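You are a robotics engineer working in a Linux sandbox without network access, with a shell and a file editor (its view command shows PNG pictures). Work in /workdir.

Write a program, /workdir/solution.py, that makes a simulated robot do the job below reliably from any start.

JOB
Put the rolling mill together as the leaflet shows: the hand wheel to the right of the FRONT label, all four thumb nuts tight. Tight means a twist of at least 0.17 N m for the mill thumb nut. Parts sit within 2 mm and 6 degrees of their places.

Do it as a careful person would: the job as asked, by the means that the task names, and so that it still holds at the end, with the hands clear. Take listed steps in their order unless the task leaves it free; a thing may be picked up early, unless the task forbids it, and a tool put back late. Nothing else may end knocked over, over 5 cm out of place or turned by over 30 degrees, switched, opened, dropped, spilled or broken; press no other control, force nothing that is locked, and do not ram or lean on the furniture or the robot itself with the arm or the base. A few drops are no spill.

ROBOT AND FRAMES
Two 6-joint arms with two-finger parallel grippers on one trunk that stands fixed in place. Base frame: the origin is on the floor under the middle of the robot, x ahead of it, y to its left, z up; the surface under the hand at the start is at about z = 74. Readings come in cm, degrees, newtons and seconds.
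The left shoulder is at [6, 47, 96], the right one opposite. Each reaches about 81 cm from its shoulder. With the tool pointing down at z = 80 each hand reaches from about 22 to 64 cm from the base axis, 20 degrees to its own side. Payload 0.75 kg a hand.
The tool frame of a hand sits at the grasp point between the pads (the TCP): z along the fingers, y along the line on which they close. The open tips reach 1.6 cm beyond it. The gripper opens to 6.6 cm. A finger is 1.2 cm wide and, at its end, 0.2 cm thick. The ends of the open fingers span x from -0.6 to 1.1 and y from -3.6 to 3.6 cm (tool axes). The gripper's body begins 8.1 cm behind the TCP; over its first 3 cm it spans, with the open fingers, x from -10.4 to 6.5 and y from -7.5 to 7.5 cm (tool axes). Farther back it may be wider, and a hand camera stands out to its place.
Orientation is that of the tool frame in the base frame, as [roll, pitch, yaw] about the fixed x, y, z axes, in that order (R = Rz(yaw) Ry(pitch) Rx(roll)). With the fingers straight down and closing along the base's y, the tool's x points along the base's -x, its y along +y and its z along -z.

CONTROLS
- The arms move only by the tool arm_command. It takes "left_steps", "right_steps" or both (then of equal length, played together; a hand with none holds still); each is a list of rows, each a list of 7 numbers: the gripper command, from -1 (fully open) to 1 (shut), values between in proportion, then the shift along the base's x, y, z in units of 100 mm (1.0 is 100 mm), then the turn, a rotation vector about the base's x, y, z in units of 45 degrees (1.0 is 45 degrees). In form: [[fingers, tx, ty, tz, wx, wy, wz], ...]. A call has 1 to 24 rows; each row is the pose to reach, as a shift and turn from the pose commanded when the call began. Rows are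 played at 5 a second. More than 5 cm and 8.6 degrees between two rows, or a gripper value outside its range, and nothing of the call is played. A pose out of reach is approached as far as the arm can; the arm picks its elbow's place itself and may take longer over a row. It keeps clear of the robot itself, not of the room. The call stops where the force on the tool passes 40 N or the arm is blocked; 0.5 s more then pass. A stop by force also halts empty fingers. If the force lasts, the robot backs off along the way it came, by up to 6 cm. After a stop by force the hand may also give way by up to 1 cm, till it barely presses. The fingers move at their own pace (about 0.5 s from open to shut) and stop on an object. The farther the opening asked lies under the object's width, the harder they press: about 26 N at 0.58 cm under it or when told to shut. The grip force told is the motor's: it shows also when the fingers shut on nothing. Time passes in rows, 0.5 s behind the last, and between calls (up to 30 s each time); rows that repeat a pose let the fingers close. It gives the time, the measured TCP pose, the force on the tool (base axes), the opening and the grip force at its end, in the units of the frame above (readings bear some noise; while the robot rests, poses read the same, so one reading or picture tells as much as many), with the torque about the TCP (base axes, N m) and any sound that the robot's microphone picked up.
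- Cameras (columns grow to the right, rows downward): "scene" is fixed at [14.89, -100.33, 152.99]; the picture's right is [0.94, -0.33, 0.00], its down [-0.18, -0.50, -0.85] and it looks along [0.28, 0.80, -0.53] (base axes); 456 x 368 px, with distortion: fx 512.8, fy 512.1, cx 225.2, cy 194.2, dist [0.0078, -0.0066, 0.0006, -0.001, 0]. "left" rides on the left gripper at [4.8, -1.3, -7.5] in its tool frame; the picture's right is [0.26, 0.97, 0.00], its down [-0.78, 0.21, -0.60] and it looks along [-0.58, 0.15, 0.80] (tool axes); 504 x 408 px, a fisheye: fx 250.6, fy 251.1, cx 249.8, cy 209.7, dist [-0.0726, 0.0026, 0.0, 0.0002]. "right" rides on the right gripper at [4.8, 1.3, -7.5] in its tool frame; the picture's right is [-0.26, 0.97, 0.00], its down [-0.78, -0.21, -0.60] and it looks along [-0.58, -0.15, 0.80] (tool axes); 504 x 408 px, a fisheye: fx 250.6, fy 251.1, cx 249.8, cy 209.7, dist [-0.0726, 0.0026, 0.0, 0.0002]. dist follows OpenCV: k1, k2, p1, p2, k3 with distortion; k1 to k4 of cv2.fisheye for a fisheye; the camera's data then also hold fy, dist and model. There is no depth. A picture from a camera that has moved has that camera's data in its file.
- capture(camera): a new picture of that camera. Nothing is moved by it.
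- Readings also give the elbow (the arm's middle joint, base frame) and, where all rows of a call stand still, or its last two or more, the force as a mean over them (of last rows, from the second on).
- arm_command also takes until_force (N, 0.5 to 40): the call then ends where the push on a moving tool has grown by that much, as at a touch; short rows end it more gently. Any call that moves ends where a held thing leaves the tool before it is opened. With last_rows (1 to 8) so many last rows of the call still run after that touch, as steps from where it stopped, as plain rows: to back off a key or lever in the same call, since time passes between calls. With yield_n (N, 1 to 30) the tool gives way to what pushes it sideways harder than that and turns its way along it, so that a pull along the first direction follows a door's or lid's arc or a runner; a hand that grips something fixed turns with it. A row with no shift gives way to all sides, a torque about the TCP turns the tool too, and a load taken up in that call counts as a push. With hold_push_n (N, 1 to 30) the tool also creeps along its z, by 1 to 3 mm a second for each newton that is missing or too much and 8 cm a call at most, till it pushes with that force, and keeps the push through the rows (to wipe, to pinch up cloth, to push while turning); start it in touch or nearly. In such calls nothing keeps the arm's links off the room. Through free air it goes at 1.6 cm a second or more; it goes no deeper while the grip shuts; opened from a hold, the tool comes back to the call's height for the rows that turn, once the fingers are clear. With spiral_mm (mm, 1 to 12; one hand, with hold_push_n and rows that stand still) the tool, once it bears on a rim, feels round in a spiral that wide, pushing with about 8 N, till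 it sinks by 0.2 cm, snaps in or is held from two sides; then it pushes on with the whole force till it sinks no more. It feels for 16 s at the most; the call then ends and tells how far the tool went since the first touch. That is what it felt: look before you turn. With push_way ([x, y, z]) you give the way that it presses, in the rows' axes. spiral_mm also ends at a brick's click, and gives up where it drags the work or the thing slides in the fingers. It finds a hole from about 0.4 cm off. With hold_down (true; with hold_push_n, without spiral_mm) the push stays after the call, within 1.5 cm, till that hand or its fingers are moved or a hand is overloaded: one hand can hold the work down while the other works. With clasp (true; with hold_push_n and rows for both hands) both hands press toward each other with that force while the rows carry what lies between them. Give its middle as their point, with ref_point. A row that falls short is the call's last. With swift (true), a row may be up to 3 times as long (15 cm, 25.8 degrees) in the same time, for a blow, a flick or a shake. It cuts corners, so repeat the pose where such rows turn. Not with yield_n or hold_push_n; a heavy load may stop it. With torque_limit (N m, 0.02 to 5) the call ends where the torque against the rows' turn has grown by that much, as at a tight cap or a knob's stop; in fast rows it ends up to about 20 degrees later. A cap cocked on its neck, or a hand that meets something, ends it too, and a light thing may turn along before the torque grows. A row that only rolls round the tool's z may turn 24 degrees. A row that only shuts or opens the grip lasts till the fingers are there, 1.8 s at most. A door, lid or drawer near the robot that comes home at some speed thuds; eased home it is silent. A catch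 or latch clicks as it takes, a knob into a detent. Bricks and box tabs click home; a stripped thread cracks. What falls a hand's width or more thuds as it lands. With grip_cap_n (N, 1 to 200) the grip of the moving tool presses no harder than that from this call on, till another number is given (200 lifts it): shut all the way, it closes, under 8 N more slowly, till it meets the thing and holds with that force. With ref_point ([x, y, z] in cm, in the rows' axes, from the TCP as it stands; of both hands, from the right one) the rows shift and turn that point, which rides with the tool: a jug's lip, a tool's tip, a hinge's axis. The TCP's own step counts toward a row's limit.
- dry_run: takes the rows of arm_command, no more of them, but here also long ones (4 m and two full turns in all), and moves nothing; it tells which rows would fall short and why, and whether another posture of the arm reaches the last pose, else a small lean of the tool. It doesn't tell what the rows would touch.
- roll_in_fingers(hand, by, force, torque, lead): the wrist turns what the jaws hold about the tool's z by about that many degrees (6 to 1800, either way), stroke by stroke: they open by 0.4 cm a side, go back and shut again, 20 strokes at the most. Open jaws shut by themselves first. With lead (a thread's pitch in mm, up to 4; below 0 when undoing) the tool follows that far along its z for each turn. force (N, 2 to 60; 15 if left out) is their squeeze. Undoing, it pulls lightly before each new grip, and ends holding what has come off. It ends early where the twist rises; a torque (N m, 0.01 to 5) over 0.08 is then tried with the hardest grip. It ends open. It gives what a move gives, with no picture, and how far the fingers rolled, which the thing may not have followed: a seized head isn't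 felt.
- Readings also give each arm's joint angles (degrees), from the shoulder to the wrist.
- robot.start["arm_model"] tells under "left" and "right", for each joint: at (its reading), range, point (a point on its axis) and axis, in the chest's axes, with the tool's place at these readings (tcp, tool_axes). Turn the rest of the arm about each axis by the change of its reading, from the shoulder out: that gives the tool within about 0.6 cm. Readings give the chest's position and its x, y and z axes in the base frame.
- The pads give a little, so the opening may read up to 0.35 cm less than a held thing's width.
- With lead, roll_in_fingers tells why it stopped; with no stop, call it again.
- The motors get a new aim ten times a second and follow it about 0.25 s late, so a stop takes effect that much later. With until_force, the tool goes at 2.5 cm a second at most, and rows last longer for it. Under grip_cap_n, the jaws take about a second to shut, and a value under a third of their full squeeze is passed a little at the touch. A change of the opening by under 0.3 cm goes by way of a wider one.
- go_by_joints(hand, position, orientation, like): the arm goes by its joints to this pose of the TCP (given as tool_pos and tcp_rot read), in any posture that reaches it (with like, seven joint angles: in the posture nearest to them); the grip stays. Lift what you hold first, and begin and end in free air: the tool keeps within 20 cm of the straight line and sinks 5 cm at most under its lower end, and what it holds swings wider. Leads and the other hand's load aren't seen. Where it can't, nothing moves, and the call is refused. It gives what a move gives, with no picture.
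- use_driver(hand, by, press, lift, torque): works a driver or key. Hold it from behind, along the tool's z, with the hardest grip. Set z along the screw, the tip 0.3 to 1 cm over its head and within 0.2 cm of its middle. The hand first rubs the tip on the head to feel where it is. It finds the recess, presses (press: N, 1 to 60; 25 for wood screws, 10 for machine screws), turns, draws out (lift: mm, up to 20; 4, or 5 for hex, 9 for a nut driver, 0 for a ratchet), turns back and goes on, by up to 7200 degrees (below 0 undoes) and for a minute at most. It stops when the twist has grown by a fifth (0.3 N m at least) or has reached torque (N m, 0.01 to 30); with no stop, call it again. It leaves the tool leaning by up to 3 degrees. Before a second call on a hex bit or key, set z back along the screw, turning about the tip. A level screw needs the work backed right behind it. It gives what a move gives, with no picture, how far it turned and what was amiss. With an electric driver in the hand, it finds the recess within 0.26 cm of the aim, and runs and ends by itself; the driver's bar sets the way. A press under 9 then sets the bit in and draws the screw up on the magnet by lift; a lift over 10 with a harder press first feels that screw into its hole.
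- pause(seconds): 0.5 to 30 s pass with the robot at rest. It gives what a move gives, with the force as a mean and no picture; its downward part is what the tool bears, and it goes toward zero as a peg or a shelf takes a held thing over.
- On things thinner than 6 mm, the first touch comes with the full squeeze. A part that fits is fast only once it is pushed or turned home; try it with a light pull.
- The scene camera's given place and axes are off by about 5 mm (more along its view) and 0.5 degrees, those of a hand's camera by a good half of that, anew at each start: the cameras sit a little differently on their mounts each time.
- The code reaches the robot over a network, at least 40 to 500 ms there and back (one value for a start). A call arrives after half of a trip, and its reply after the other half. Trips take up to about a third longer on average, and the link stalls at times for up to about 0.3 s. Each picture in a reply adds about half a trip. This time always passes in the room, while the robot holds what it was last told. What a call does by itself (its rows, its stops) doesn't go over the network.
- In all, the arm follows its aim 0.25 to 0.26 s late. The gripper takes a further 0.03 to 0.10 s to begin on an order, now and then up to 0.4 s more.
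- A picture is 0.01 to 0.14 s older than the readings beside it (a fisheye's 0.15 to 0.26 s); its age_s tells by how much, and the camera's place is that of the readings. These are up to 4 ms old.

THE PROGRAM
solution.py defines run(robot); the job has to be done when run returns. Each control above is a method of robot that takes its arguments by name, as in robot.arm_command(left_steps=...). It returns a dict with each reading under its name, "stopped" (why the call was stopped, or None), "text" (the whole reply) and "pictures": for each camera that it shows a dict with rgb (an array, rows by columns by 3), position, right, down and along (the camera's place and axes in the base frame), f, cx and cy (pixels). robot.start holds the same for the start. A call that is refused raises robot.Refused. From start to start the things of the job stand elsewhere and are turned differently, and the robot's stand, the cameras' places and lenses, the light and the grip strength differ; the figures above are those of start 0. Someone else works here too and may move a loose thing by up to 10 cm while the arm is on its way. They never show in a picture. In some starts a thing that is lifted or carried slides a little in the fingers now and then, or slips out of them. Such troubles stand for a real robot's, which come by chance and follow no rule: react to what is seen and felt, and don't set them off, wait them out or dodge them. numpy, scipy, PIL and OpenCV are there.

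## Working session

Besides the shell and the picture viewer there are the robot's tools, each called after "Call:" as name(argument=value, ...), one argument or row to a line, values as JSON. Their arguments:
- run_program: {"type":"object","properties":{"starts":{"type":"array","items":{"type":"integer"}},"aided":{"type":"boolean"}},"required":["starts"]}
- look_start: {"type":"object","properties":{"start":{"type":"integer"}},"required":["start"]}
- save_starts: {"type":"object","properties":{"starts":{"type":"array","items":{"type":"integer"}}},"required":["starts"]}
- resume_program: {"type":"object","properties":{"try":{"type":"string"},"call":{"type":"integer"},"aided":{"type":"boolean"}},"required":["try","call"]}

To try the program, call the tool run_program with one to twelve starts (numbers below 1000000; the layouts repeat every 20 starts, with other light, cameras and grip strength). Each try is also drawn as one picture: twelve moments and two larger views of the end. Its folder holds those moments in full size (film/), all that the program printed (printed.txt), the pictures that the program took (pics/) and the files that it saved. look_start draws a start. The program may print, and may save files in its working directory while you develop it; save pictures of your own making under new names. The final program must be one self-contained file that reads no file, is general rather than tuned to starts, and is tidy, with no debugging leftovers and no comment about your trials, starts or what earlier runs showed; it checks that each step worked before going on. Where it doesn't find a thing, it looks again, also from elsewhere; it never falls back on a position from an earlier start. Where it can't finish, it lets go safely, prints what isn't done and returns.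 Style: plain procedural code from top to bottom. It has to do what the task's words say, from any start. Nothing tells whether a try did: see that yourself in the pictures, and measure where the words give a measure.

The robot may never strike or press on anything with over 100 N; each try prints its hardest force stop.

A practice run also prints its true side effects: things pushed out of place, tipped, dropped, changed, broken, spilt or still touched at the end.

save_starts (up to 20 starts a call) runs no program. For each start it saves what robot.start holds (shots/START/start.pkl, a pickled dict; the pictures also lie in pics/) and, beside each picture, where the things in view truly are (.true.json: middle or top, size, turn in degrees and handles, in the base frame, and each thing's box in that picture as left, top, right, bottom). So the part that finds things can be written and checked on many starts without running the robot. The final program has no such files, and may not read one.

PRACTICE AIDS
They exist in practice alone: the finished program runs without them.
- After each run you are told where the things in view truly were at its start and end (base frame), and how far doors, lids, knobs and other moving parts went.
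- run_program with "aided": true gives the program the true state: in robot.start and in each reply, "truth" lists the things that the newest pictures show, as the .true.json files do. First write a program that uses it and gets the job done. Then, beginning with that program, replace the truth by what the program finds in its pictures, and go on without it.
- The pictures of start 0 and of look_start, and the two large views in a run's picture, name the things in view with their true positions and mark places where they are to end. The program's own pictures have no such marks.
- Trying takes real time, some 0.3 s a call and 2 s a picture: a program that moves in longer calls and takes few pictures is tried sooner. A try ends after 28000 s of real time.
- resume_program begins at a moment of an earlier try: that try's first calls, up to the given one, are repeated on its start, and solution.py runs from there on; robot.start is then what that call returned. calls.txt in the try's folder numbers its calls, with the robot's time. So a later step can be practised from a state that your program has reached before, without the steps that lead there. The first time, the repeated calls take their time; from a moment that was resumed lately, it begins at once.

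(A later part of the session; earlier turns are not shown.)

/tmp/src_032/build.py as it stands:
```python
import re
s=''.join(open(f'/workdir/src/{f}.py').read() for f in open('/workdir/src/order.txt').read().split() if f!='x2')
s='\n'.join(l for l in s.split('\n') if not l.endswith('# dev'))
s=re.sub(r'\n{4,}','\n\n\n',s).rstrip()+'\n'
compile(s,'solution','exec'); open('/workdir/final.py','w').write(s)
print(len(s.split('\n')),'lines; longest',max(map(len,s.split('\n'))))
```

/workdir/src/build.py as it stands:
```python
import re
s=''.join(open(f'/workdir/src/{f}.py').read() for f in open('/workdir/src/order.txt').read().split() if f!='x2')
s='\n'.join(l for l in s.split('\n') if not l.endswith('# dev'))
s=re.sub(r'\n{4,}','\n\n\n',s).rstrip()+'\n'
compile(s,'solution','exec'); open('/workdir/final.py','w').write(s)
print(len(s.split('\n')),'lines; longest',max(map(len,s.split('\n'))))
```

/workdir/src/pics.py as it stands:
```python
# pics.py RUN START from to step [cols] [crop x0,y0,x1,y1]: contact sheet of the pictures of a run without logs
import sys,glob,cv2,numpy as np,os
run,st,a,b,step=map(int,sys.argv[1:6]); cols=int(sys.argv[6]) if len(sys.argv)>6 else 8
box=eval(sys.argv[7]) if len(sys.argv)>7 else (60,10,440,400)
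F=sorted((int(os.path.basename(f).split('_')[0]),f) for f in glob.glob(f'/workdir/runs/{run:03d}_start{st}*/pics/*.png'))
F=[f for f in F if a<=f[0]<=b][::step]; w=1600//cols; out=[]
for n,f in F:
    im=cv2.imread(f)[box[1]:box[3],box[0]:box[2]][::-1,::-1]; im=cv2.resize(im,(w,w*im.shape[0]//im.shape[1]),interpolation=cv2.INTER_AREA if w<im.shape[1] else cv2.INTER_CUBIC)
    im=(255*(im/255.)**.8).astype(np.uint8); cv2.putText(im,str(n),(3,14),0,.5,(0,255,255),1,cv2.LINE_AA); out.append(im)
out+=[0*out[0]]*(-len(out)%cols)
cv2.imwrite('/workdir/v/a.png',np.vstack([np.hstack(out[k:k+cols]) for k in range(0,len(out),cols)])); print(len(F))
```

View /workdir/v/a.png

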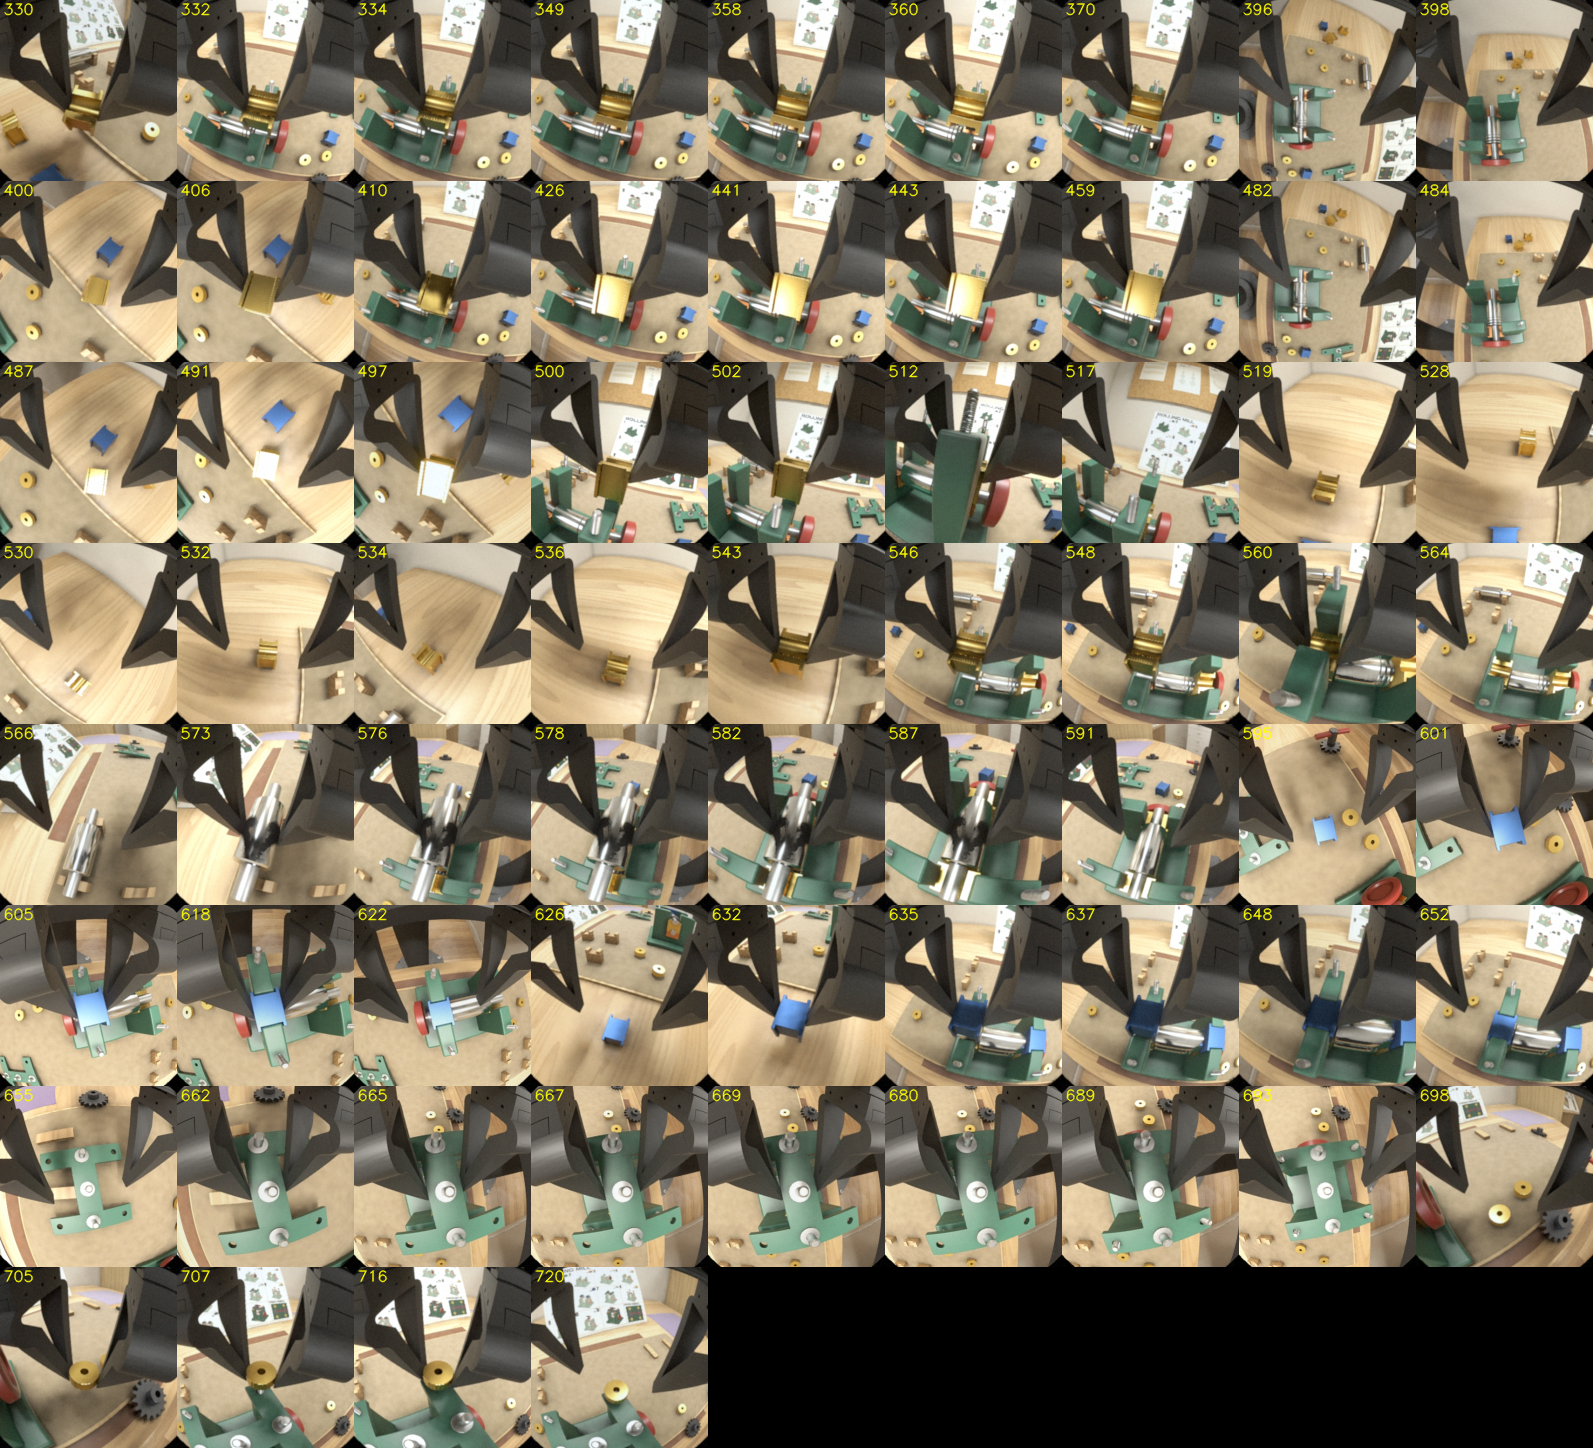

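```bash
cd /workdir/src; python3 build.py; cd ..; cp final.py solution.py; cp final.py versions/v051.py; diff versions/v048.py solution.py; python3 -c "import solution; print('ok')"
```

```text
2178 lines; longest 135
1361,1364c1361,1370
<         for way, depth, shift in itertools.product((1, -1), (0.35, 0.6, 0.9), (-0.3, 0, 0.3)):
<             corner = corners.max(0) * [1, way, 0]
<             point = (corners[:, 2].max() - depth) * Z + shift * np.cross(Z, unit(corner))
<             yield point, unit(corner), 2 * length(corner), 5.4 - depth + 2 * abs(shift), False
---
>         for way, depth, bite in itertools.product((1, -1), (0.1, 0.3, 0.5), (0.2, 0.4, 0.6)):
>             corner, point = corners.max(0) * [1, way, 0], (corners[:, 2].max() - depth) * Z
>             yield point, unit(corner), 2 * length(corner), 7.5 - 2 * depth - 5 * bite, False, bite
> 
> 
> def grips_round(point, axis, width, cost, exact, bite=0.0):
>     """The grips from all round that make a pinch, with the fingertips a bite beyond its point."""
>     for closing, angle in itertools.product((axis, -axis), np.arange(0, 360, 5)):
>         along = turn(closing * angle * DEG) @ unit(closing * closing[2] - Z)
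>         yield pose(point, np.c_[np.cross(closing, along), closing, along]) @ pose(bite * Z - TIPS), width, cost, exact
1370,1374c1376
<     rows = []
<     for point, axis, width, cost, exact in source(kind):
<         for closing, angle in itertools.product((axis, -axis), np.arange(0, 360, 5)):
<             along = turn(closing * angle * DEG) @ unit(closing * closing[2] - Z)
<             rows.append((pose(point, np.c_[np.cross(closing, along), closing, along]) @ pose(-TIPS), width, cost, exact))
---
>     rows = [row for pinch in source(kind) for row in grips_round(*pinch)]
2088,2089c2090,2091
<     for _ in range(12):
<         if length((state['work'] - goal)[:2, 3]) < near_enough:
---
>     for shoves in range(12):
>         if length((state['work'] - goal)[:2, 3]) < near_enough + 0.12 * shoves:
ok
```

Call:
run_program(
  starts=[312,313,314,315,316,317,318,319,320,324,330,402],
)

```text
start 312: the program ran to its end; ended at 2066 s after 934 calls; force stops 0; side effects: mill frame was pushed out of place; picture: runs/051_start312/film.png
truly, at the start (base frame, cm): bronze bearing block middle [28.5, 24.8, 75.3], turned 62.0 degrees; bronze bearing block middle [63.2, 20.6, 75.3], turned 30.0 degrees; hand wheel roller middle [50.4, 28.1, 77.9], turned -90.0 degrees; double bearing block middle [37.2, 43.9, 75.5], turned -123.0 degrees; double bearing block middle [41.9, 30.9, 76.3], turned 13.0 degrees; plain roller middle [57.7, 29.0, 77.9], turned -90.0 degrees; blue bearing cap middle [29.5, -7.8, 75.7], turned 81.0 degrees; blue bearing cap middle [68.8, 33.0, 75.2], turned -49.0 degrees; mill yoke middle [55.6, -22.3, 76.4], turned 22.0 degrees; adjusting gear middle [46.9, -10.8, 75.8], turned -100.0 degrees; adjusting gear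 middle [27.9, 9.3, 75.4], turned -103.0 degrees; gap handle middle [36.3, -9.9, 77.2], turned 107.0 degrees; mill thumb nut middle [36.7, 20.2, 75.5], turned -85.0 degrees; mill thumb nut middle [36.8, 9.8, 75.5], turned -55.0 degrees; mill thumb nut middle [35.0, 2.4, 75.5], turned -90.0 degrees; mill thumb nut middle [35.0, -3.4, 75.5], turned -90.0 degrees
truly, at the end (base frame, cm): hand wheel roller middle [42.2, 10.3, 79.8], turned -88.0 degrees; double bearing block middle [38.0, 10.0, 77.7], turned 116.0 degrees; double bearing block middle [42.2, 7.1, 81.3], turned 92.0 degrees; plain roller middle [57.7, 29.0, 77.9], turned -90.0 degrees; blue bearing cap middle [29.5, -7.8, 75.7], turned 81.0 degrees; blue bearing cap middle [68.8, 33.0, 75.2], turned -49.0 degrees; mill yoke middle [55.6, -22.3, 76.4], turned 21.0 degrees; adjusting gear middle [46.9, -10.8, 75.8], turned -100.0 degrees; adjusting gear middle [27.8, 9.3, 75.4], turned -103.0 degrees; gap handle middle [36.3, -9.9, 77.2], turned 107.0 degrees; mill thumb nut middle [36.7, 24.5, 75.5], turned 164.0 degrees; mill thumb nut middle [35.2, 30.7, 75.5], turned 70.0 degrees; mill thumb nut middle [31.9, 0.7, 75.5], turned -150.0 degrees; mill thumb nut middle [35.0, -3.4, 75.5], turned -90.0 degrees; mill frame middle [42.1, 11.2, 81.1], turned -88.0 degrees
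Setback: the nut is not where it was.
Setback: the double slipped from the fingers.
Setback: a double was not found.
Setback: a double was not found.
Setback: a double was not found.
Setback: a double was not found.
Setback: a double was not found.
Setback: a double was not found.
Setback: a double was not found.
Setback: a double was not found.
Not done: mounting a double, mounting a roller, mounting a cap, mounting a cap, mounting a yoke, mounting a nut, mounting a nut, mounting a nut, mounting a nut, tightening a nut, tightening a nut, tightening a nut, tightening a nut, mounting a gear, mounting a gear, mounting the handle, putting the mill back.

start 313: the program ran to its end; ended at 1819 s after 1041 calls; force stops 0; side effects: none; picture: runs/051_start313/film.png
truly, at the start (base frame, cm): bronze bearing block middle [44.7, 36.7, 74.8], turned -65.0 degrees; bronze bearing block middle [35.7, 32.5, 75.6], turned 33.0 degrees; hand wheel roller middle [55.4, 23.1, 77.9], turned -90.0 degrees; double bearing block middle [33.1, 4.0, 75.9], turned -32.0 degrees; double bearing block middle [55.2, 34.3, 76.0], turned 47.0 degrees; plain roller middle [62.7, 24.0, 77.9], turned -90.0 degrees; blue bearing cap middle [37.2, 14.1, 76.0], turned -102.0 degrees; blue bearing cap middle [44.6, -5.1, 76.0], turned -151.0 degrees; mill yoke middle [62.0, -13.4, 77.1], turned -37.0 degrees; adjusting gear middle [43.0, -28.5, 75.5], turned 91.0 degrees; adjusting gear middle [51.2, -28.8, 75.5], turned -125.0 degrees; gap handle middle [33.1, -18.3, 76.8], turned 179.0 degrees; mill thumb nut middle [40.0, 9.0, 75.5], turned -90.0 degrees; mill thumb nut middle [42.0, 4.7, 75.5], turned 30.0 degrees; mill thumb nut middle [40.0, -2.6, 75.5], turned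 -90.0 degrees; mill thumb nut middle [40.0, -8.4, 75.5], turned -90.0 degrees
truly, at the end (base frame, cm): hand wheel roller middle [51.2, 2.4, 79.7], turned -99.0 degrees; double bearing block middle [52.0, 7.4, 81.3], turned 82.0 degrees; double bearing block middle [50.8, -0.8, 81.3], turned 81.0 degrees; plain roller middle [51.4, 3.3, 82.8], turned -99.0 degrees; blue bearing cap middle [50.7, -0.8, 84.1], turned -99.0 degrees; mill yoke middle [51.4, 3.3, 86.7], turned 82.0 degrees; adjusting gear middle [50.8, -0.8, 87.4], turned -153.0 degrees; adjusting gear middle [52.0, 7.5, 87.4], turned 4.0 degrees; gap handle middle [51.4, 3.4, 88.8], turned 81.0 degrees; mill thumb nut middle [47.8, 8.1, 86.9], turned -114.0 degrees; mill thumb nut middle [56.3, 6.8, 86.9], turned 62.0 degrees; mill thumb nut middle [55.0, -1.5, 86.9], turned -127.0 degrees; mill thumb nut middle [46.5, -0.2, 86.9], turned -132.0 degrees
The mill is assembled.

start 314: the program ran to its end; ended at 1892 s after 1080 calls; force stops 0; side effects: none; picture: runs/051_start314/film.png
truly, at the start (base frame, cm): bronze bearing block middle [35.7, 25.8, 75.6], turned 106.0 degrees; bronze bearing block middle [67.8, 10.0, 75.3], turned -8.0 degrees; hand wheel roller middle [55.4, 23.1, 77.9], turned -90.0 degrees; double bearing block middle [55.3, 34.8, 75.9], turned -72.0 degrees; double bearing block middle [48.0, -10.7, 76.3], turned -124.0 degrees; plain roller middle [62.7, 24.0, 77.9], turned -90.0 degrees; blue bearing cap middle [37.7, 19.2, 76.0], turned -108.0 degrees; blue bearing cap middle [34.5, 38.4, 75.2], turned -94.0 degrees; mill yoke middle [59.5, -17.0, 77.1], turned -90.0 degrees; adjusting gear middle [48.6, -19.2, 75.8], turned 48.0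 degrees; adjusting gear middle [34.6, -26.9, 75.7], turned 13.0 degrees; gap handle middle [54.6, -30.2, 76.4], turned 152.0 degrees; mill thumb nut middle [41.7, 9.1, 75.5], turned 133.0 degrees; mill thumb nut middle [40.0, 3.2, 75.5], turned -90.0 degrees; mill thumb nut middle [40.0, -2.6, 75.5], turned -90.0 degrees; mill thumb nut middle [40.6, -7.3, 75.5], turned -7.0 degrees
truly, at the end (base frame, cm): hand wheel roller middle [51.1, 2.3, 79.7], turned -99.0 degrees; double bearing block middle [50.6, -0.9, 81.3], turned -98.0 degrees; plain roller middle [51.2, 3.3, 82.8], turned -99.0 degrees; blue bearing cap middle [50.6, -0.8, 84.1], turned -98.0 degrees; mill yoke middle [51.2, 3.3, 86.7], turned -98.0 degrees; adjusting gear middle [50.6, -0.8, 87.4], turned 5.0 degrees; adjusting gear middle [51.8, 7.5, 87.4], turned 5.0 degrees; gap handle middle [51.2, 3.4, 88.8], turned -98.0 degrees; mill thumb nut middle [47.6, 8.0, 86.9], turned 107.0 degrees; mill thumb nut middle [56.1, 6.8, 86.9], turned -81.0 degrees; mill thumb nut middle [54.9, -1.5, 86.9], turned -169.0 degrees; mill thumb nut middle [46.4, -0.3, 86.9], turned -33.0 degrees
The mill is assembled.

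start 315: the program ran to its end; ended at 2062 s after 1078 calls; force stops 0; side effects: none; picture: runs/051_start315/film.png
truly, at the start (base frame, cm): bronze bearing block middle [41.4, 34.5, 75.3], turned -22.0 degrees; bronze bearing block middle [71.4, 25.2, 74.8], turned 160.0 degrees; hand wheel roller middle [55.4, 23.1, 77.9], turned -90.0 degrees; double bearing block middle [32.0, 28.2, 75.5], turned 27.0 degrees; double bearing block middle [47.5, 17.3, 76.3], turned 24.0 degrees; plain roller middle [62.7, 24.0, 77.9], turned -90.0 degrees; blue bearing cap middle [44.3, 10.2, 76.0], turned 157.0 degrees; blue bearing cap middle [68.6, 14.4, 75.6], turned -81.0 degrees; mill yoke middle [60.0, -24.3, 76.7], turned 70.0 degrees; adjusting gear middle [48.7, -9.4, 75.8], turned -23.0 degrees; adjusting gear middle [47.7, -23.1, 75.8], turned -144.0 degrees; gap handle middle [40.0, -19.0, 77.2], turned -90.0 degrees; mill thumb nut middle [40.0, 9.0, 75.5], turned -90.0 degrees; mill thumb nut middle [40.0, 3.2, 75.5], turned -90.0 degrees; mill thumb nut middle [40.0, -2.6, 75.5], turned -90.0 degrees; mill thumb nut middle [40.0, -8.4, 75.5], turned -90.0 degrees
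truly, at the end (base frame, cm): hand wheel roller middle [51.4, 2.1, 79.7], turned -99.0 degrees; mill yoke middle [51.5, 3.0, 86.7], turned 82.0 degrees; adjusting gear middle [50.9, -1.1, 87.4], turned -65.0 degrees; adjusting gear middle [52.0, 7.2, 87.4], turned 159.0 degrees; gap handle middle [51.5, 3.0, 88.8], turned 82.0 degrees; mill thumb nut middle [56.4, 6.5, 86.9], turned -90.0 degrees; mill thumb nut middle [47.9, 7.8, 86.9], turned 22.0 degrees; mill thumb nut middle [55.1, -1.8, 86.9], turned -131.0 degrees; mill thumb nut middle [46.6, -0.5, 86.9], turned 172.0 degrees
Setback: the nut is not where it was.
Setback: the gear slipped from the fingers.
The mill is assembled.

start 316: the program ran to its end; ended at 2166 s after 1072 calls; force stops 0; side effects: none; picture: runs/051_start316/film.png
truly, at the start (base frame, cm): bronze bearing block middle [65.1, 14.5, 75.6], turned -32.0 degrees; bronze bearing block middle [35.1, 6.2, 75.6], turned 57.0 degrees; hand wheel roller middle [55.4, 23.1, 77.9], turned -90.0 degrees; double bearing block middle [31.9, 12.9, 75.5], turned -81.0 degrees; double bearing block middle [34.3, 24.0, 76.0], turned 49.0 degrees; plain roller middle [62.7, 24.0, 77.9], turned -90.0 degrees; blue bearing cap middle [51.9, 34.5, 75.5], turned 88.0 degrees; blue bearing cap middle [45.7, 19.3, 76.0], turned 139.0 degrees; mill yoke middle [65.5, -17.3, 76.6], turned -75.0 degrees; adjusting gear middle [33.9, -11.0, 75.6], turned -166.0 degrees; adjusting gear middle [45.0, -19.7, 75.8], turned -50.0 degrees; gap handle middle [53.2, -30.0, 76.4], turned 129.0 degrees; mill thumb nut middle [41.9, 9.0, 75.5], turned 155.0 degrees; mill thumb nut middle [40.0, 3.2, 75.5], turned -90.0 degrees; mill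 thumb nut middle [41.6, -2.0, 75.5], turned -38.0 degrees; mill thumb nut middle [40.0, -8.4, 75.5], turned -90.0 degrees
truly, at the end (base frame, cm): hand wheel roller middle [51.4, 2.1, 79.7], turned -102.0 degrees; double bearing block middle [50.7, -1.0, 81.3], turned 78.0 degrees; plain roller middle [51.6, 3.1, 82.8], turned -102.0 degrees; blue bearing cap middle [50.7, -1.0, 84.1], turned 78.0 degrees; mill yoke middle [51.7, 3.0, 86.7], turned 78.0 degrees; adjusting gear middle [50.8, -1.1, 87.4], turned -114.0 degrees; adjusting gear middle [52.5, 7.2, 87.4], turned -46.0 degrees; gap handle middle [51.7, 3.0, 88.8], turned 78.0 degrees; mill thumb nut middle [56.7, 6.3, 86.9], turned 112.0 degrees; mill thumb nut middle [48.3, 8.1, 86.9], turned -107.0 degrees; mill thumb nut middle [55.0, -1.9, 86.9], turned -96.0 degrees; mill thumb nut middle [46.6, -0.2, 86.9], turned -133.0 degrees
Setback: the yoke sits badly in the fingers.
Setback: the yoke slipped from the fingers.
The mill is assembled.

start 317: the program ran to its end; ended at 1897 s after 954 calls; force stops 0; side effects: none; picture: runs/051_start317/film.png
truly, at the start (base frame, cm): bronze bearing block middle [27.1, 24.0, 74.8], turned -78.0 degrees; bronze bearing block middle [56.8, 13.9, 75.6], turned 7.0 degrees; hand wheel roller middle [50.4, 23.1, 77.9], turned -90.0 degrees; double bearing block middle [28.9, 12.0, 76.1], turned 30.0 degrees; double bearing block middle [50.3, -8.4, 76.3], turned 101.0 degrees; plain roller middle [57.7, 24.0, 77.9], turned -90.0 degrees; blue bearing cap middle [52.9, 34.5, 75.6], turned -66.0 degrees; blue bearing cap middle [61.0, -5.8, 76.0], turned -42.0 degrees; mill yoke middle [54.5, -17.0, 77.1], turned -90.0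 degrees; adjusting gear middle [43.1, -32.3, 75.0], turned -117.0 degrees; adjusting gear middle [27.9, -4.5, 75.4], turned -43.0 degrees; gap handle middle [30.8, -25.5, 77.2], turned -117.0 degrees; mill thumb nut middle [34.7, 14.4, 75.5], turned -10.0 degrees; mill thumb nut middle [33.9, 4.8, 75.5], turned 139.0 degrees; mill thumb nut middle [35.0, -2.6, 75.5], turned -90.0 degrees; mill thumb nut middle [34.1, -12.5, 75.5], turned 8.0 degrees
truly, at the end (base frame, cm): hand wheel roller middle [47.3, 1.9, 79.7], turned -100.0 degrees; double bearing block middle [46.7, -1.3, 81.3], turned 80.0 degrees; double bearing block middle [48.1, 7.0, 81.3], turned -100.0 degrees; plain roller middle [47.4, 2.9, 82.8], turned -100.0 degrees; blue bearing cap middle [48.1, 7.0, 84.1], turned -100.0 degrees; blue bearing cap middle [46.7, -1.3, 84.1], turned -100.0 degrees; mill yoke middle [47.4, 2.8, 86.7], turned -99.0 degrees; adjusting gear middle [48.0, 7.0, 87.4], turned -155.0 degrees; adjusting gear middle [46.7, -1.3, 87.4], turned -22.0 degrees; gap handle middle [47.4, 2.8, 88.8], turned 80.0 degrees; mill thumb nut middle [43.9, 7.7, 86.9], turned -95.0 degrees; mill thumb nut middle [52.4, 6.2, 86.9], turned -169.0 degrees; mill thumb nut middle [42.5, -0.6, 86.9], turned -136.0 degrees; mill thumb nut middle [51.0, -2.0, 86.9], turned -33.0 degrees; purple cloth middle [67.7, -42.4, 74.0], its own corners [[54.9, -29.3, 74.1], [54.4, -54.2, 74.1], [79.7, -54.9, 74.1], [80.1, -30.0, 74.2]], 100% lying open
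The mill is assembled.

start 318: the program ran to its end; ended at 1702 s after 1003 calls; force stops 0; side effects: none; picture: runs/051_start318/film.png
truly, at the start (base frame, cm): bronze bearing block middle [31.4, 39.9, 74.8], turned 124.0 degrees; bronze bearing block middle [28.0, -2.4, 74.8], turned 28.0 degrees; hand wheel roller middle [50.4, 23.1, 77.9], turned -90.0 degrees; double bearing block middle [37.1, 29.2, 76.3], turned 135.0 degrees; double bearing block middle [45.5, 36.1, 75.2], turned 64.0 degrees; plain roller middle [57.7, 24.0, 77.9], turned -90.0 degrees; blue bearing cap middle [28.4, 20.9, 75.7], turned -62.0 degrees; blue bearing cap middle [38.7, 12.1, 76.0], turned 132.0 degrees; mill yoke middle [59.5, -11.6, 76.1], turned -90.0 degrees; adjusting gear middle [40.8, -32.1, 75.0], turned 40.0 degrees; adjusting gear middle [51.4, -26.9, 75.8], turned -103.0 degrees; gap handle middle [27.9, -20.4, 76.4], turned 108.0 degrees; mill thumb nut middle [33.8, 13.1, 75.5], turned -176.0 degrees; mill thumb nut middle [35.0, 3.2, 75.5], turned -90.0 degrees; mill thumb nut middle [34.2, -4.2, 75.5], turned -129.0 degrees; mill thumb nut middle [35.0, -8.4, 75.5], turned -90.0 degrees
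truly, at the end (base frame, cm): hand wheel roller middle [48.0, 2.3, 79.7], turned -92.0 degrees; plain roller middle [48.1, 3.2, 82.8], turned -92.0 degrees; mill yoke middle [48.2, 3.3, 86.7], turned -92.0 degrees; adjusting gear middle [48.3, 7.5, 87.4], turned 11.0 degrees; adjusting gear middle [48.0, -0.9, 87.4], turned -147.0 degrees; gap handle middle [48.1, 3.3, 88.8], turned 88.0 degrees; mill thumb nut middle [44.0, 7.6, 86.9], turned 153.0 degrees; mill thumb nut middle [52.5, 7.3, 86.9], turned -100.0 degrees; mill thumb nut middle [52.2, -1.1, 86.9], turned 87.0 degrees; mill thumb nut middle [43.6, -0.8, 86.9], turned -130.0 degrees; purple cloth middle [67.7, -42.3, 74.0], its own corners [[54.9, -29.3, 74.1], [54.5, -54.2, 74.1], [79.7, -54.9, 74.1], [80.1, -29.9, 74.2]], 100% lying open
Setback: the nut is not where it was.
The mill is assembled.

start 319: the program ran to its end; ended at 1372 s after 851 calls; force stops 0; side effects: none; picture: runs/051_start319/film.png
truly, at the start (base frame, cm): bronze bearing block middle [58.4, 25.3, 75.6], turned 24.0 degrees; bronze bearing block middle [29.4, 52.8, 74.8], turned 13.0 degrees; hand wheel roller middle [50.4, 38.1, 77.9], turned -90.0 degrees; double bearing block middle [42.3, 41.9, 76.3], turned 130.0 degrees; double bearing block middle [65.7, 29.8, 75.5], turned 163.0 degrees; plain roller middle [57.7, 39.0, 77.9], turned -90.0 degrees; blue bearing cap middle [64.7, 36.8, 75.2], turned -41.0 degrees; blue bearing cap middle [36.7, 39.9, 76.0], turned -44.0 degrees; mill yoke middle [58.0, -5.0, 77.1], turned 37.0 degrees; adjusting gear middle [30.7, -13.2, 75.6], turned 50.0 degrees; adjusting gear middle [41.8, -3.1, 75.8], turned 76.0 degrees; gap handle middle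 [41.8, -15.6, 76.4], turned -175.0 degrees; mill thumb nut middle [35.0, 24.0, 75.5], turned -90.0 degrees; mill thumb nut middle [36.2, 19.9, 75.5], turned 67.0 degrees; mill thumb nut middle [34.2, 11.8, 75.5], turned -70.0 degrees; mill thumb nut middle [36.2, 3.0, 75.5], turned 131.0 degrees
truly, at the end (base frame, cm): hand wheel roller middle [48.9, 17.1, 79.7], turned -90.0 degrees; double bearing block middle [49.0, 13.8, 81.3], turned 90.0 degrees; plain roller middle [49.0, 17.9, 82.8], turned -90.0 degrees; blue bearing cap middle [49.0, 13.8, 84.1], turned -90.0 degrees; mill yoke middle [49.0, 18.0, 86.7], turned 90.0 degrees; adjusting gear middle [49.0, 22.2, 87.4], turned 80.0 degrees; adjusting gear middle [49.0, 13.7, 87.4], turned 78.0 degrees; gap handle middle [49.0, 18.0, 88.8], turned -90.0 degrees; mill thumb nut middle [53.3, 22.2, 86.9], turned -90.0 degrees; mill thumb nut middle [53.2, 13.8, 86.9], turned 107.0 degrees; mill thumb nut middle [44.6, 13.8, 86.9], turned -104.0 degrees; mill thumb nut middle [44.7, 22.2, 86.9], turned 147.0 degrees; mill frame middle [49.0, 18.0, 81.1], turned -90.0 degrees; brown work board middle [46.0, 18.0, 75.9], turned -90.0 degrees
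Setback: the gear slipped from the fingers.
The mill is assembled.

start 320: the program ran to its end; ended at 2179 s after 1057 calls; force stops 0; side effects: none; picture: runs/051_start320/film.png
truly, at the start (base frame, cm): bronze bearing block middle [35.1, 28.9, 75.6], turned -172.0 degrees; bronze bearing block middle [51.6, 34.9, 74.8], turned 74.0 degrees; hand wheel roller middle [55.4, 23.1, 77.9], turned -90.0 degrees; double bearing block middle [40.4, 28.2, 76.3], turned 121.0 degrees; double bearing block middle [59.8, 36.6, 75.5], turned -94.0 degrees; plain roller middle [62.7, 24.0, 77.9], turned -90.0 degrees; blue bearing cap middle [47.0, 15.2, 76.0], turned 28.0 degrees; blue bearing cap middle [72.6, 27.3, 75.2], turned -128.0 degrees; mill yoke middle [65.5, -18.4, 76.5], turned 170.0 degrees; adjusting gear middle [42.8, -15.4, 75.8], turned -89.0 degrees; adjusting gear middle [51.8, -28.1, 75.6], turned 18.0 degrees; gap handle middle [32.9, -4.1, 76.4], turned 97.0 degrees; mill thumb nut middle [40.1, 20.6, 75.5], turned 104.0 degrees; mill thumb nut middle [40.0, 3.2, 75.5], turned -90.0 degrees; mill thumb nut middle [40.1, -1.7, 75.5], turned -130.0 degrees; mill thumb nut middle [40.0, -8.4, 75.5], turned -90.0 degrees
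truly, at the end (base frame, cm): hand wheel roller middle [51.4, 2.2, 79.7], turned -99.0 degrees; double bearing block middle [50.9, -0.9, 81.3], turned 82.0 degrees; plain roller middle [51.5, 3.2, 82.8], turned -99.0 degrees; blue bearing cap middle [50.9, -1.0, 84.1], turned 82.0 degrees; mill yoke middle [51.4, 3.1, 86.7], turned -98.0 degrees; adjusting gear middle [50.8, -1.0, 87.4], turned -131.0 degrees; adjusting gear middle [52.0, 7.3, 87.4], turned 138.0 degrees; gap handle middle [51.4, 3.1, 88.8], turned 82.0 degrees; mill thumb nut middle [56.4, 6.7, 86.9], turned 67.0 degrees; mill thumb nut middle [46.7, -0.4, 86.9], turned -90.0 degrees; mill thumb nut middle [47.9, 7.9, 86.9], turned -37.0 degrees; mill thumb nut middle [55.2, -1.6, 86.9], turned 179.0 degrees
Setback: the nut is not where it was.
Setback: the nut slipped from the fingers.
The mill is assembled.

start 324: the program ran to its end; ended at 1782 s after 978 calls; force stops 0; side effects: none; picture: runs/051_start324/film.png
truly, at the start (base frame, cm): bronze bearing block middle [30.1, 32.3, 75.6], turned 133.0 degrees; bronze bearing block middle [63.0, 33.2, 75.2], turned 178.0 degrees; hand wheel roller middle [50.4, 28.1, 77.9], turned -90.0 degrees; double bearing block middle [56.1, 39.7, 75.9], turned -73.0 degrees; double bearing block middle [26.9, 25.7, 75.5], turned 3.0 degrees; plain roller middle [57.7, 29.0, 77.9], turned -90.0 degrees; blue bearing cap middle [54.5, -3.4, 76.0], turned -120.0 degrees; blue bearing cap middle [30.2, 39.6, 75.6], turned -61.0 degrees; mill yoke middle [47.8, -22.4, 76.3], turned -79.0 degrees; adjusting gear middle [29.5, 10.9, 75.7], turned -85.0 degrees; adjusting gear middle [27.6, -3.8, 75.4], turned 66.0 degrees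; gap handle middle [34.1, -17.4, 77.2], turned 53.0 degrees; mill thumb nut middle [34.9, 16.8, 75.5], turned -148.0 degrees; mill thumb nut middle [35.0, 8.2, 75.5], turned -90.0 degrees; mill thumb nut middle [35.0, 2.4, 75.5], turned -90.0 degrees; mill thumb nut middle [35.0, -3.4, 75.5], turned -90.0 degrees
truly, at the end (base frame, cm): hand wheel roller middle [48.4, 7.0, 79.7], turned -92.0 degrees; double bearing block middle [48.3, 3.8, 81.3], turned 88.0 degrees; plain roller middle [48.5, 7.9, 82.8], turned -92.0 degrees; blue bearing cap middle [48.3, 3.8, 84.1], turned -92.0 degrees; mill yoke middle [48.6, 8.1, 86.7], turned -92.0 degrees; adjusting gear middle [48.4, 3.9, 87.4], turned -57.0 degrees; adjusting gear middle [48.7, 12.3, 87.4], turned 122.0 degrees; gap handle middle [48.5, 8.1, 88.8], turned 88.0 degrees; mill thumb nut middle [44.3, 12.3, 86.9], turned -149.0 degrees; mill thumb nut middle [52.9, 12.0, 86.9], turned -143.0 degrees; mill thumb nut middle [44.0, 3.9, 86.9], turned -118.0 degrees; mill thumb nut middle [52.6, 3.6, 86.9], turned -123.0 degrees
Setback: the bronze is not where it was.
Setback: the nut does not lie as it seemed to.
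Setback: the handle sits badly in the fingers.
Setback: the handle slipped from the fingers.
The mill is assembled.

start 330: the program ran to its end; ended at 1741 s after 1006 calls; force stops 0; side effects: none; picture: runs/051_start330/film.png
truly, at the start (base frame, cm): bronze bearing block middle [59.7, 34.3, 75.3], turned 161.0 degrees; bronze bearing block middle [36.2, 26.7, 75.6], turned 4.0 degrees; hand wheel roller middle [55.4, 23.1, 77.9], turned -90.0 degrees; double bearing block middle [48.9, 33.7, 76.0], turned 32.0 degrees; double bearing block middle [31.5, 15.3, 75.2], turned 171.0 degrees; plain roller middle [62.7, 24.0, 77.9], turned -90.0 degrees; blue bearing cap middle [46.3, 39.9, 75.2], turned -174.0 degrees; blue bearing cap middle [44.0, -8.5, 76.0], turned -15.0 degrees; mill yoke middle [55.3, -12.9, 77.0], turned 97.0 degrees; adjusting gear middle [33.2, -8.8, 75.5], turned 166.0 degrees; adjusting gear middle [52.8, -28.4, 75.5], turned 94.0 degrees; gap handle middle [35.8, -21.8, 77.2], turned -178.0 degrees; mill thumb nut middle [39.7, 12.1, 75.5], turned -6.0 degrees; mill thumb nut middle [40.4, 4.9, 75.5], turned -9.0 degrees; mill thumb nut middle [40.0, -2.6, 75.5], turned -90.0 degrees; mill thumb nut middle [40.0, -8.4, 75.5], turned -90.0 degrees
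truly, at the end (base frame, cm): hand wheel roller middle [51.7, 2.2, 79.7], turned -99.0 degrees; double bearing block middle [51.2, -1.1, 81.3], turned 82.0 degrees; plain roller middle [51.8, 3.0, 82.8], turned -99.0 degrees; blue bearing cap middle [51.2, -1.1, 84.1], turned -98.0 degrees; mill yoke middle [51.9, 3.1, 86.7], turned 82.0 degrees; adjusting gear middle [51.3, -1.0, 87.4], turned -154.0 degrees; adjusting gear middle [52.4, 7.3, 87.4], turned -132.0 degrees; gap handle middle [51.9, 3.1, 88.8], turned 82.0 degrees; mill thumb nut middle [48.2, 7.8, 86.9], turned -52.0 degrees; mill thumb nut middle [56.7, 6.6, 86.9], turned -19.0 degrees; mill thumb nut middle [47.0, -0.5, 86.9], turned -98.0 degrees; mill thumb nut middle [55.5, -1.7, 86.9], turned -173.0 degrees
Setback: the nut does not lie as it seemed to.
The mill is assembled.

start 402: the program ran to its end; ended at 1874 s after 1007 calls; force stops 0; side effects: none; picture: runs/051_start402/film.png
truly, at the start (base frame, cm): bronze bearing block middle [46.0, 42.3, 74.8], turned 164.0 degrees; bronze bearing block middle [72.9, 22.9, 75.3], turned -169.0 degrees; hand wheel roller middle [60.4, 28.1, 77.9], turned -90.0 degrees; double bearing block middle [37.9, 28.6, 75.5], turned 3.0 degrees; double bearing block middle [37.7, -0.3, 75.5], turned -104.0 degrees; plain roller middle [67.7, 29.0, 77.9], turned -90.0 degrees; blue bearing cap middle [62.1, 42.7, 75.2], turned -52.0 degrees; blue bearing cap middle [49.5, -0.9, 76.0], turned -74.0 degrees; mill yoke middle [65.8, -21.4, 76.5], turned -34.0 degrees; adjusting gear middle [38.3, -16.8, 75.5], turned 85.0 degrees; adjusting gear middle [45.1, -26.9, 75.0], turned -20.0 degrees; gap handle middle [53.8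, -15.6, 77.2], turned -93.0 degrees; mill thumb nut middle [44.6, 15.3, 75.5], turned -113.0 degrees; mill thumb nut middle [45.0, 8.2, 75.5], turned -90.0 degrees; mill thumb nut middle [45.0, 2.4, 75.5], turned -90.0 degrees; mill thumb nut middle [43.7, -5.8, 75.5], turned 110.0 degrees
truly, at the end (base frame, cm): hand wheel roller middle [57.6, 6.6, 79.7], turned -100.0 degrees; double bearing block middle [57.0, 3.5, 81.3], turned -100.0 degrees; plain roller middle [57.8, 7.6, 82.8], turned -100.0 degrees; blue bearing cap middle [57.0, 3.5, 84.1], turned 80.0 degrees; mill yoke middle [57.9, 7.6, 86.7], turned 80.0 degrees; adjusting gear middle [57.1, 3.5, 87.4], turned -43.0 degrees; adjusting gear middle [58.5, 11.8, 87.4], turned 116.0 degrees; gap handle middle [57.8, 7.7, 88.8], turned -100.0 degrees; mill thumb nut middle [54.2, 12.4, 86.9], turned -154.0 degrees; mill thumb nut middle [52.8, 4.1, 86.9], turned -130.0 degrees; mill thumb nut middle [62.7, 11.0, 86.9], turned 132.0 degrees; mill thumb nut middle [61.3, 2.7, 86.9], turned 112.0 degrees
The mill is assembled.
```

```bash
cd /workdir; cd src; python3 pics.py 51 312 340 460 1 8
```

```text
45
```

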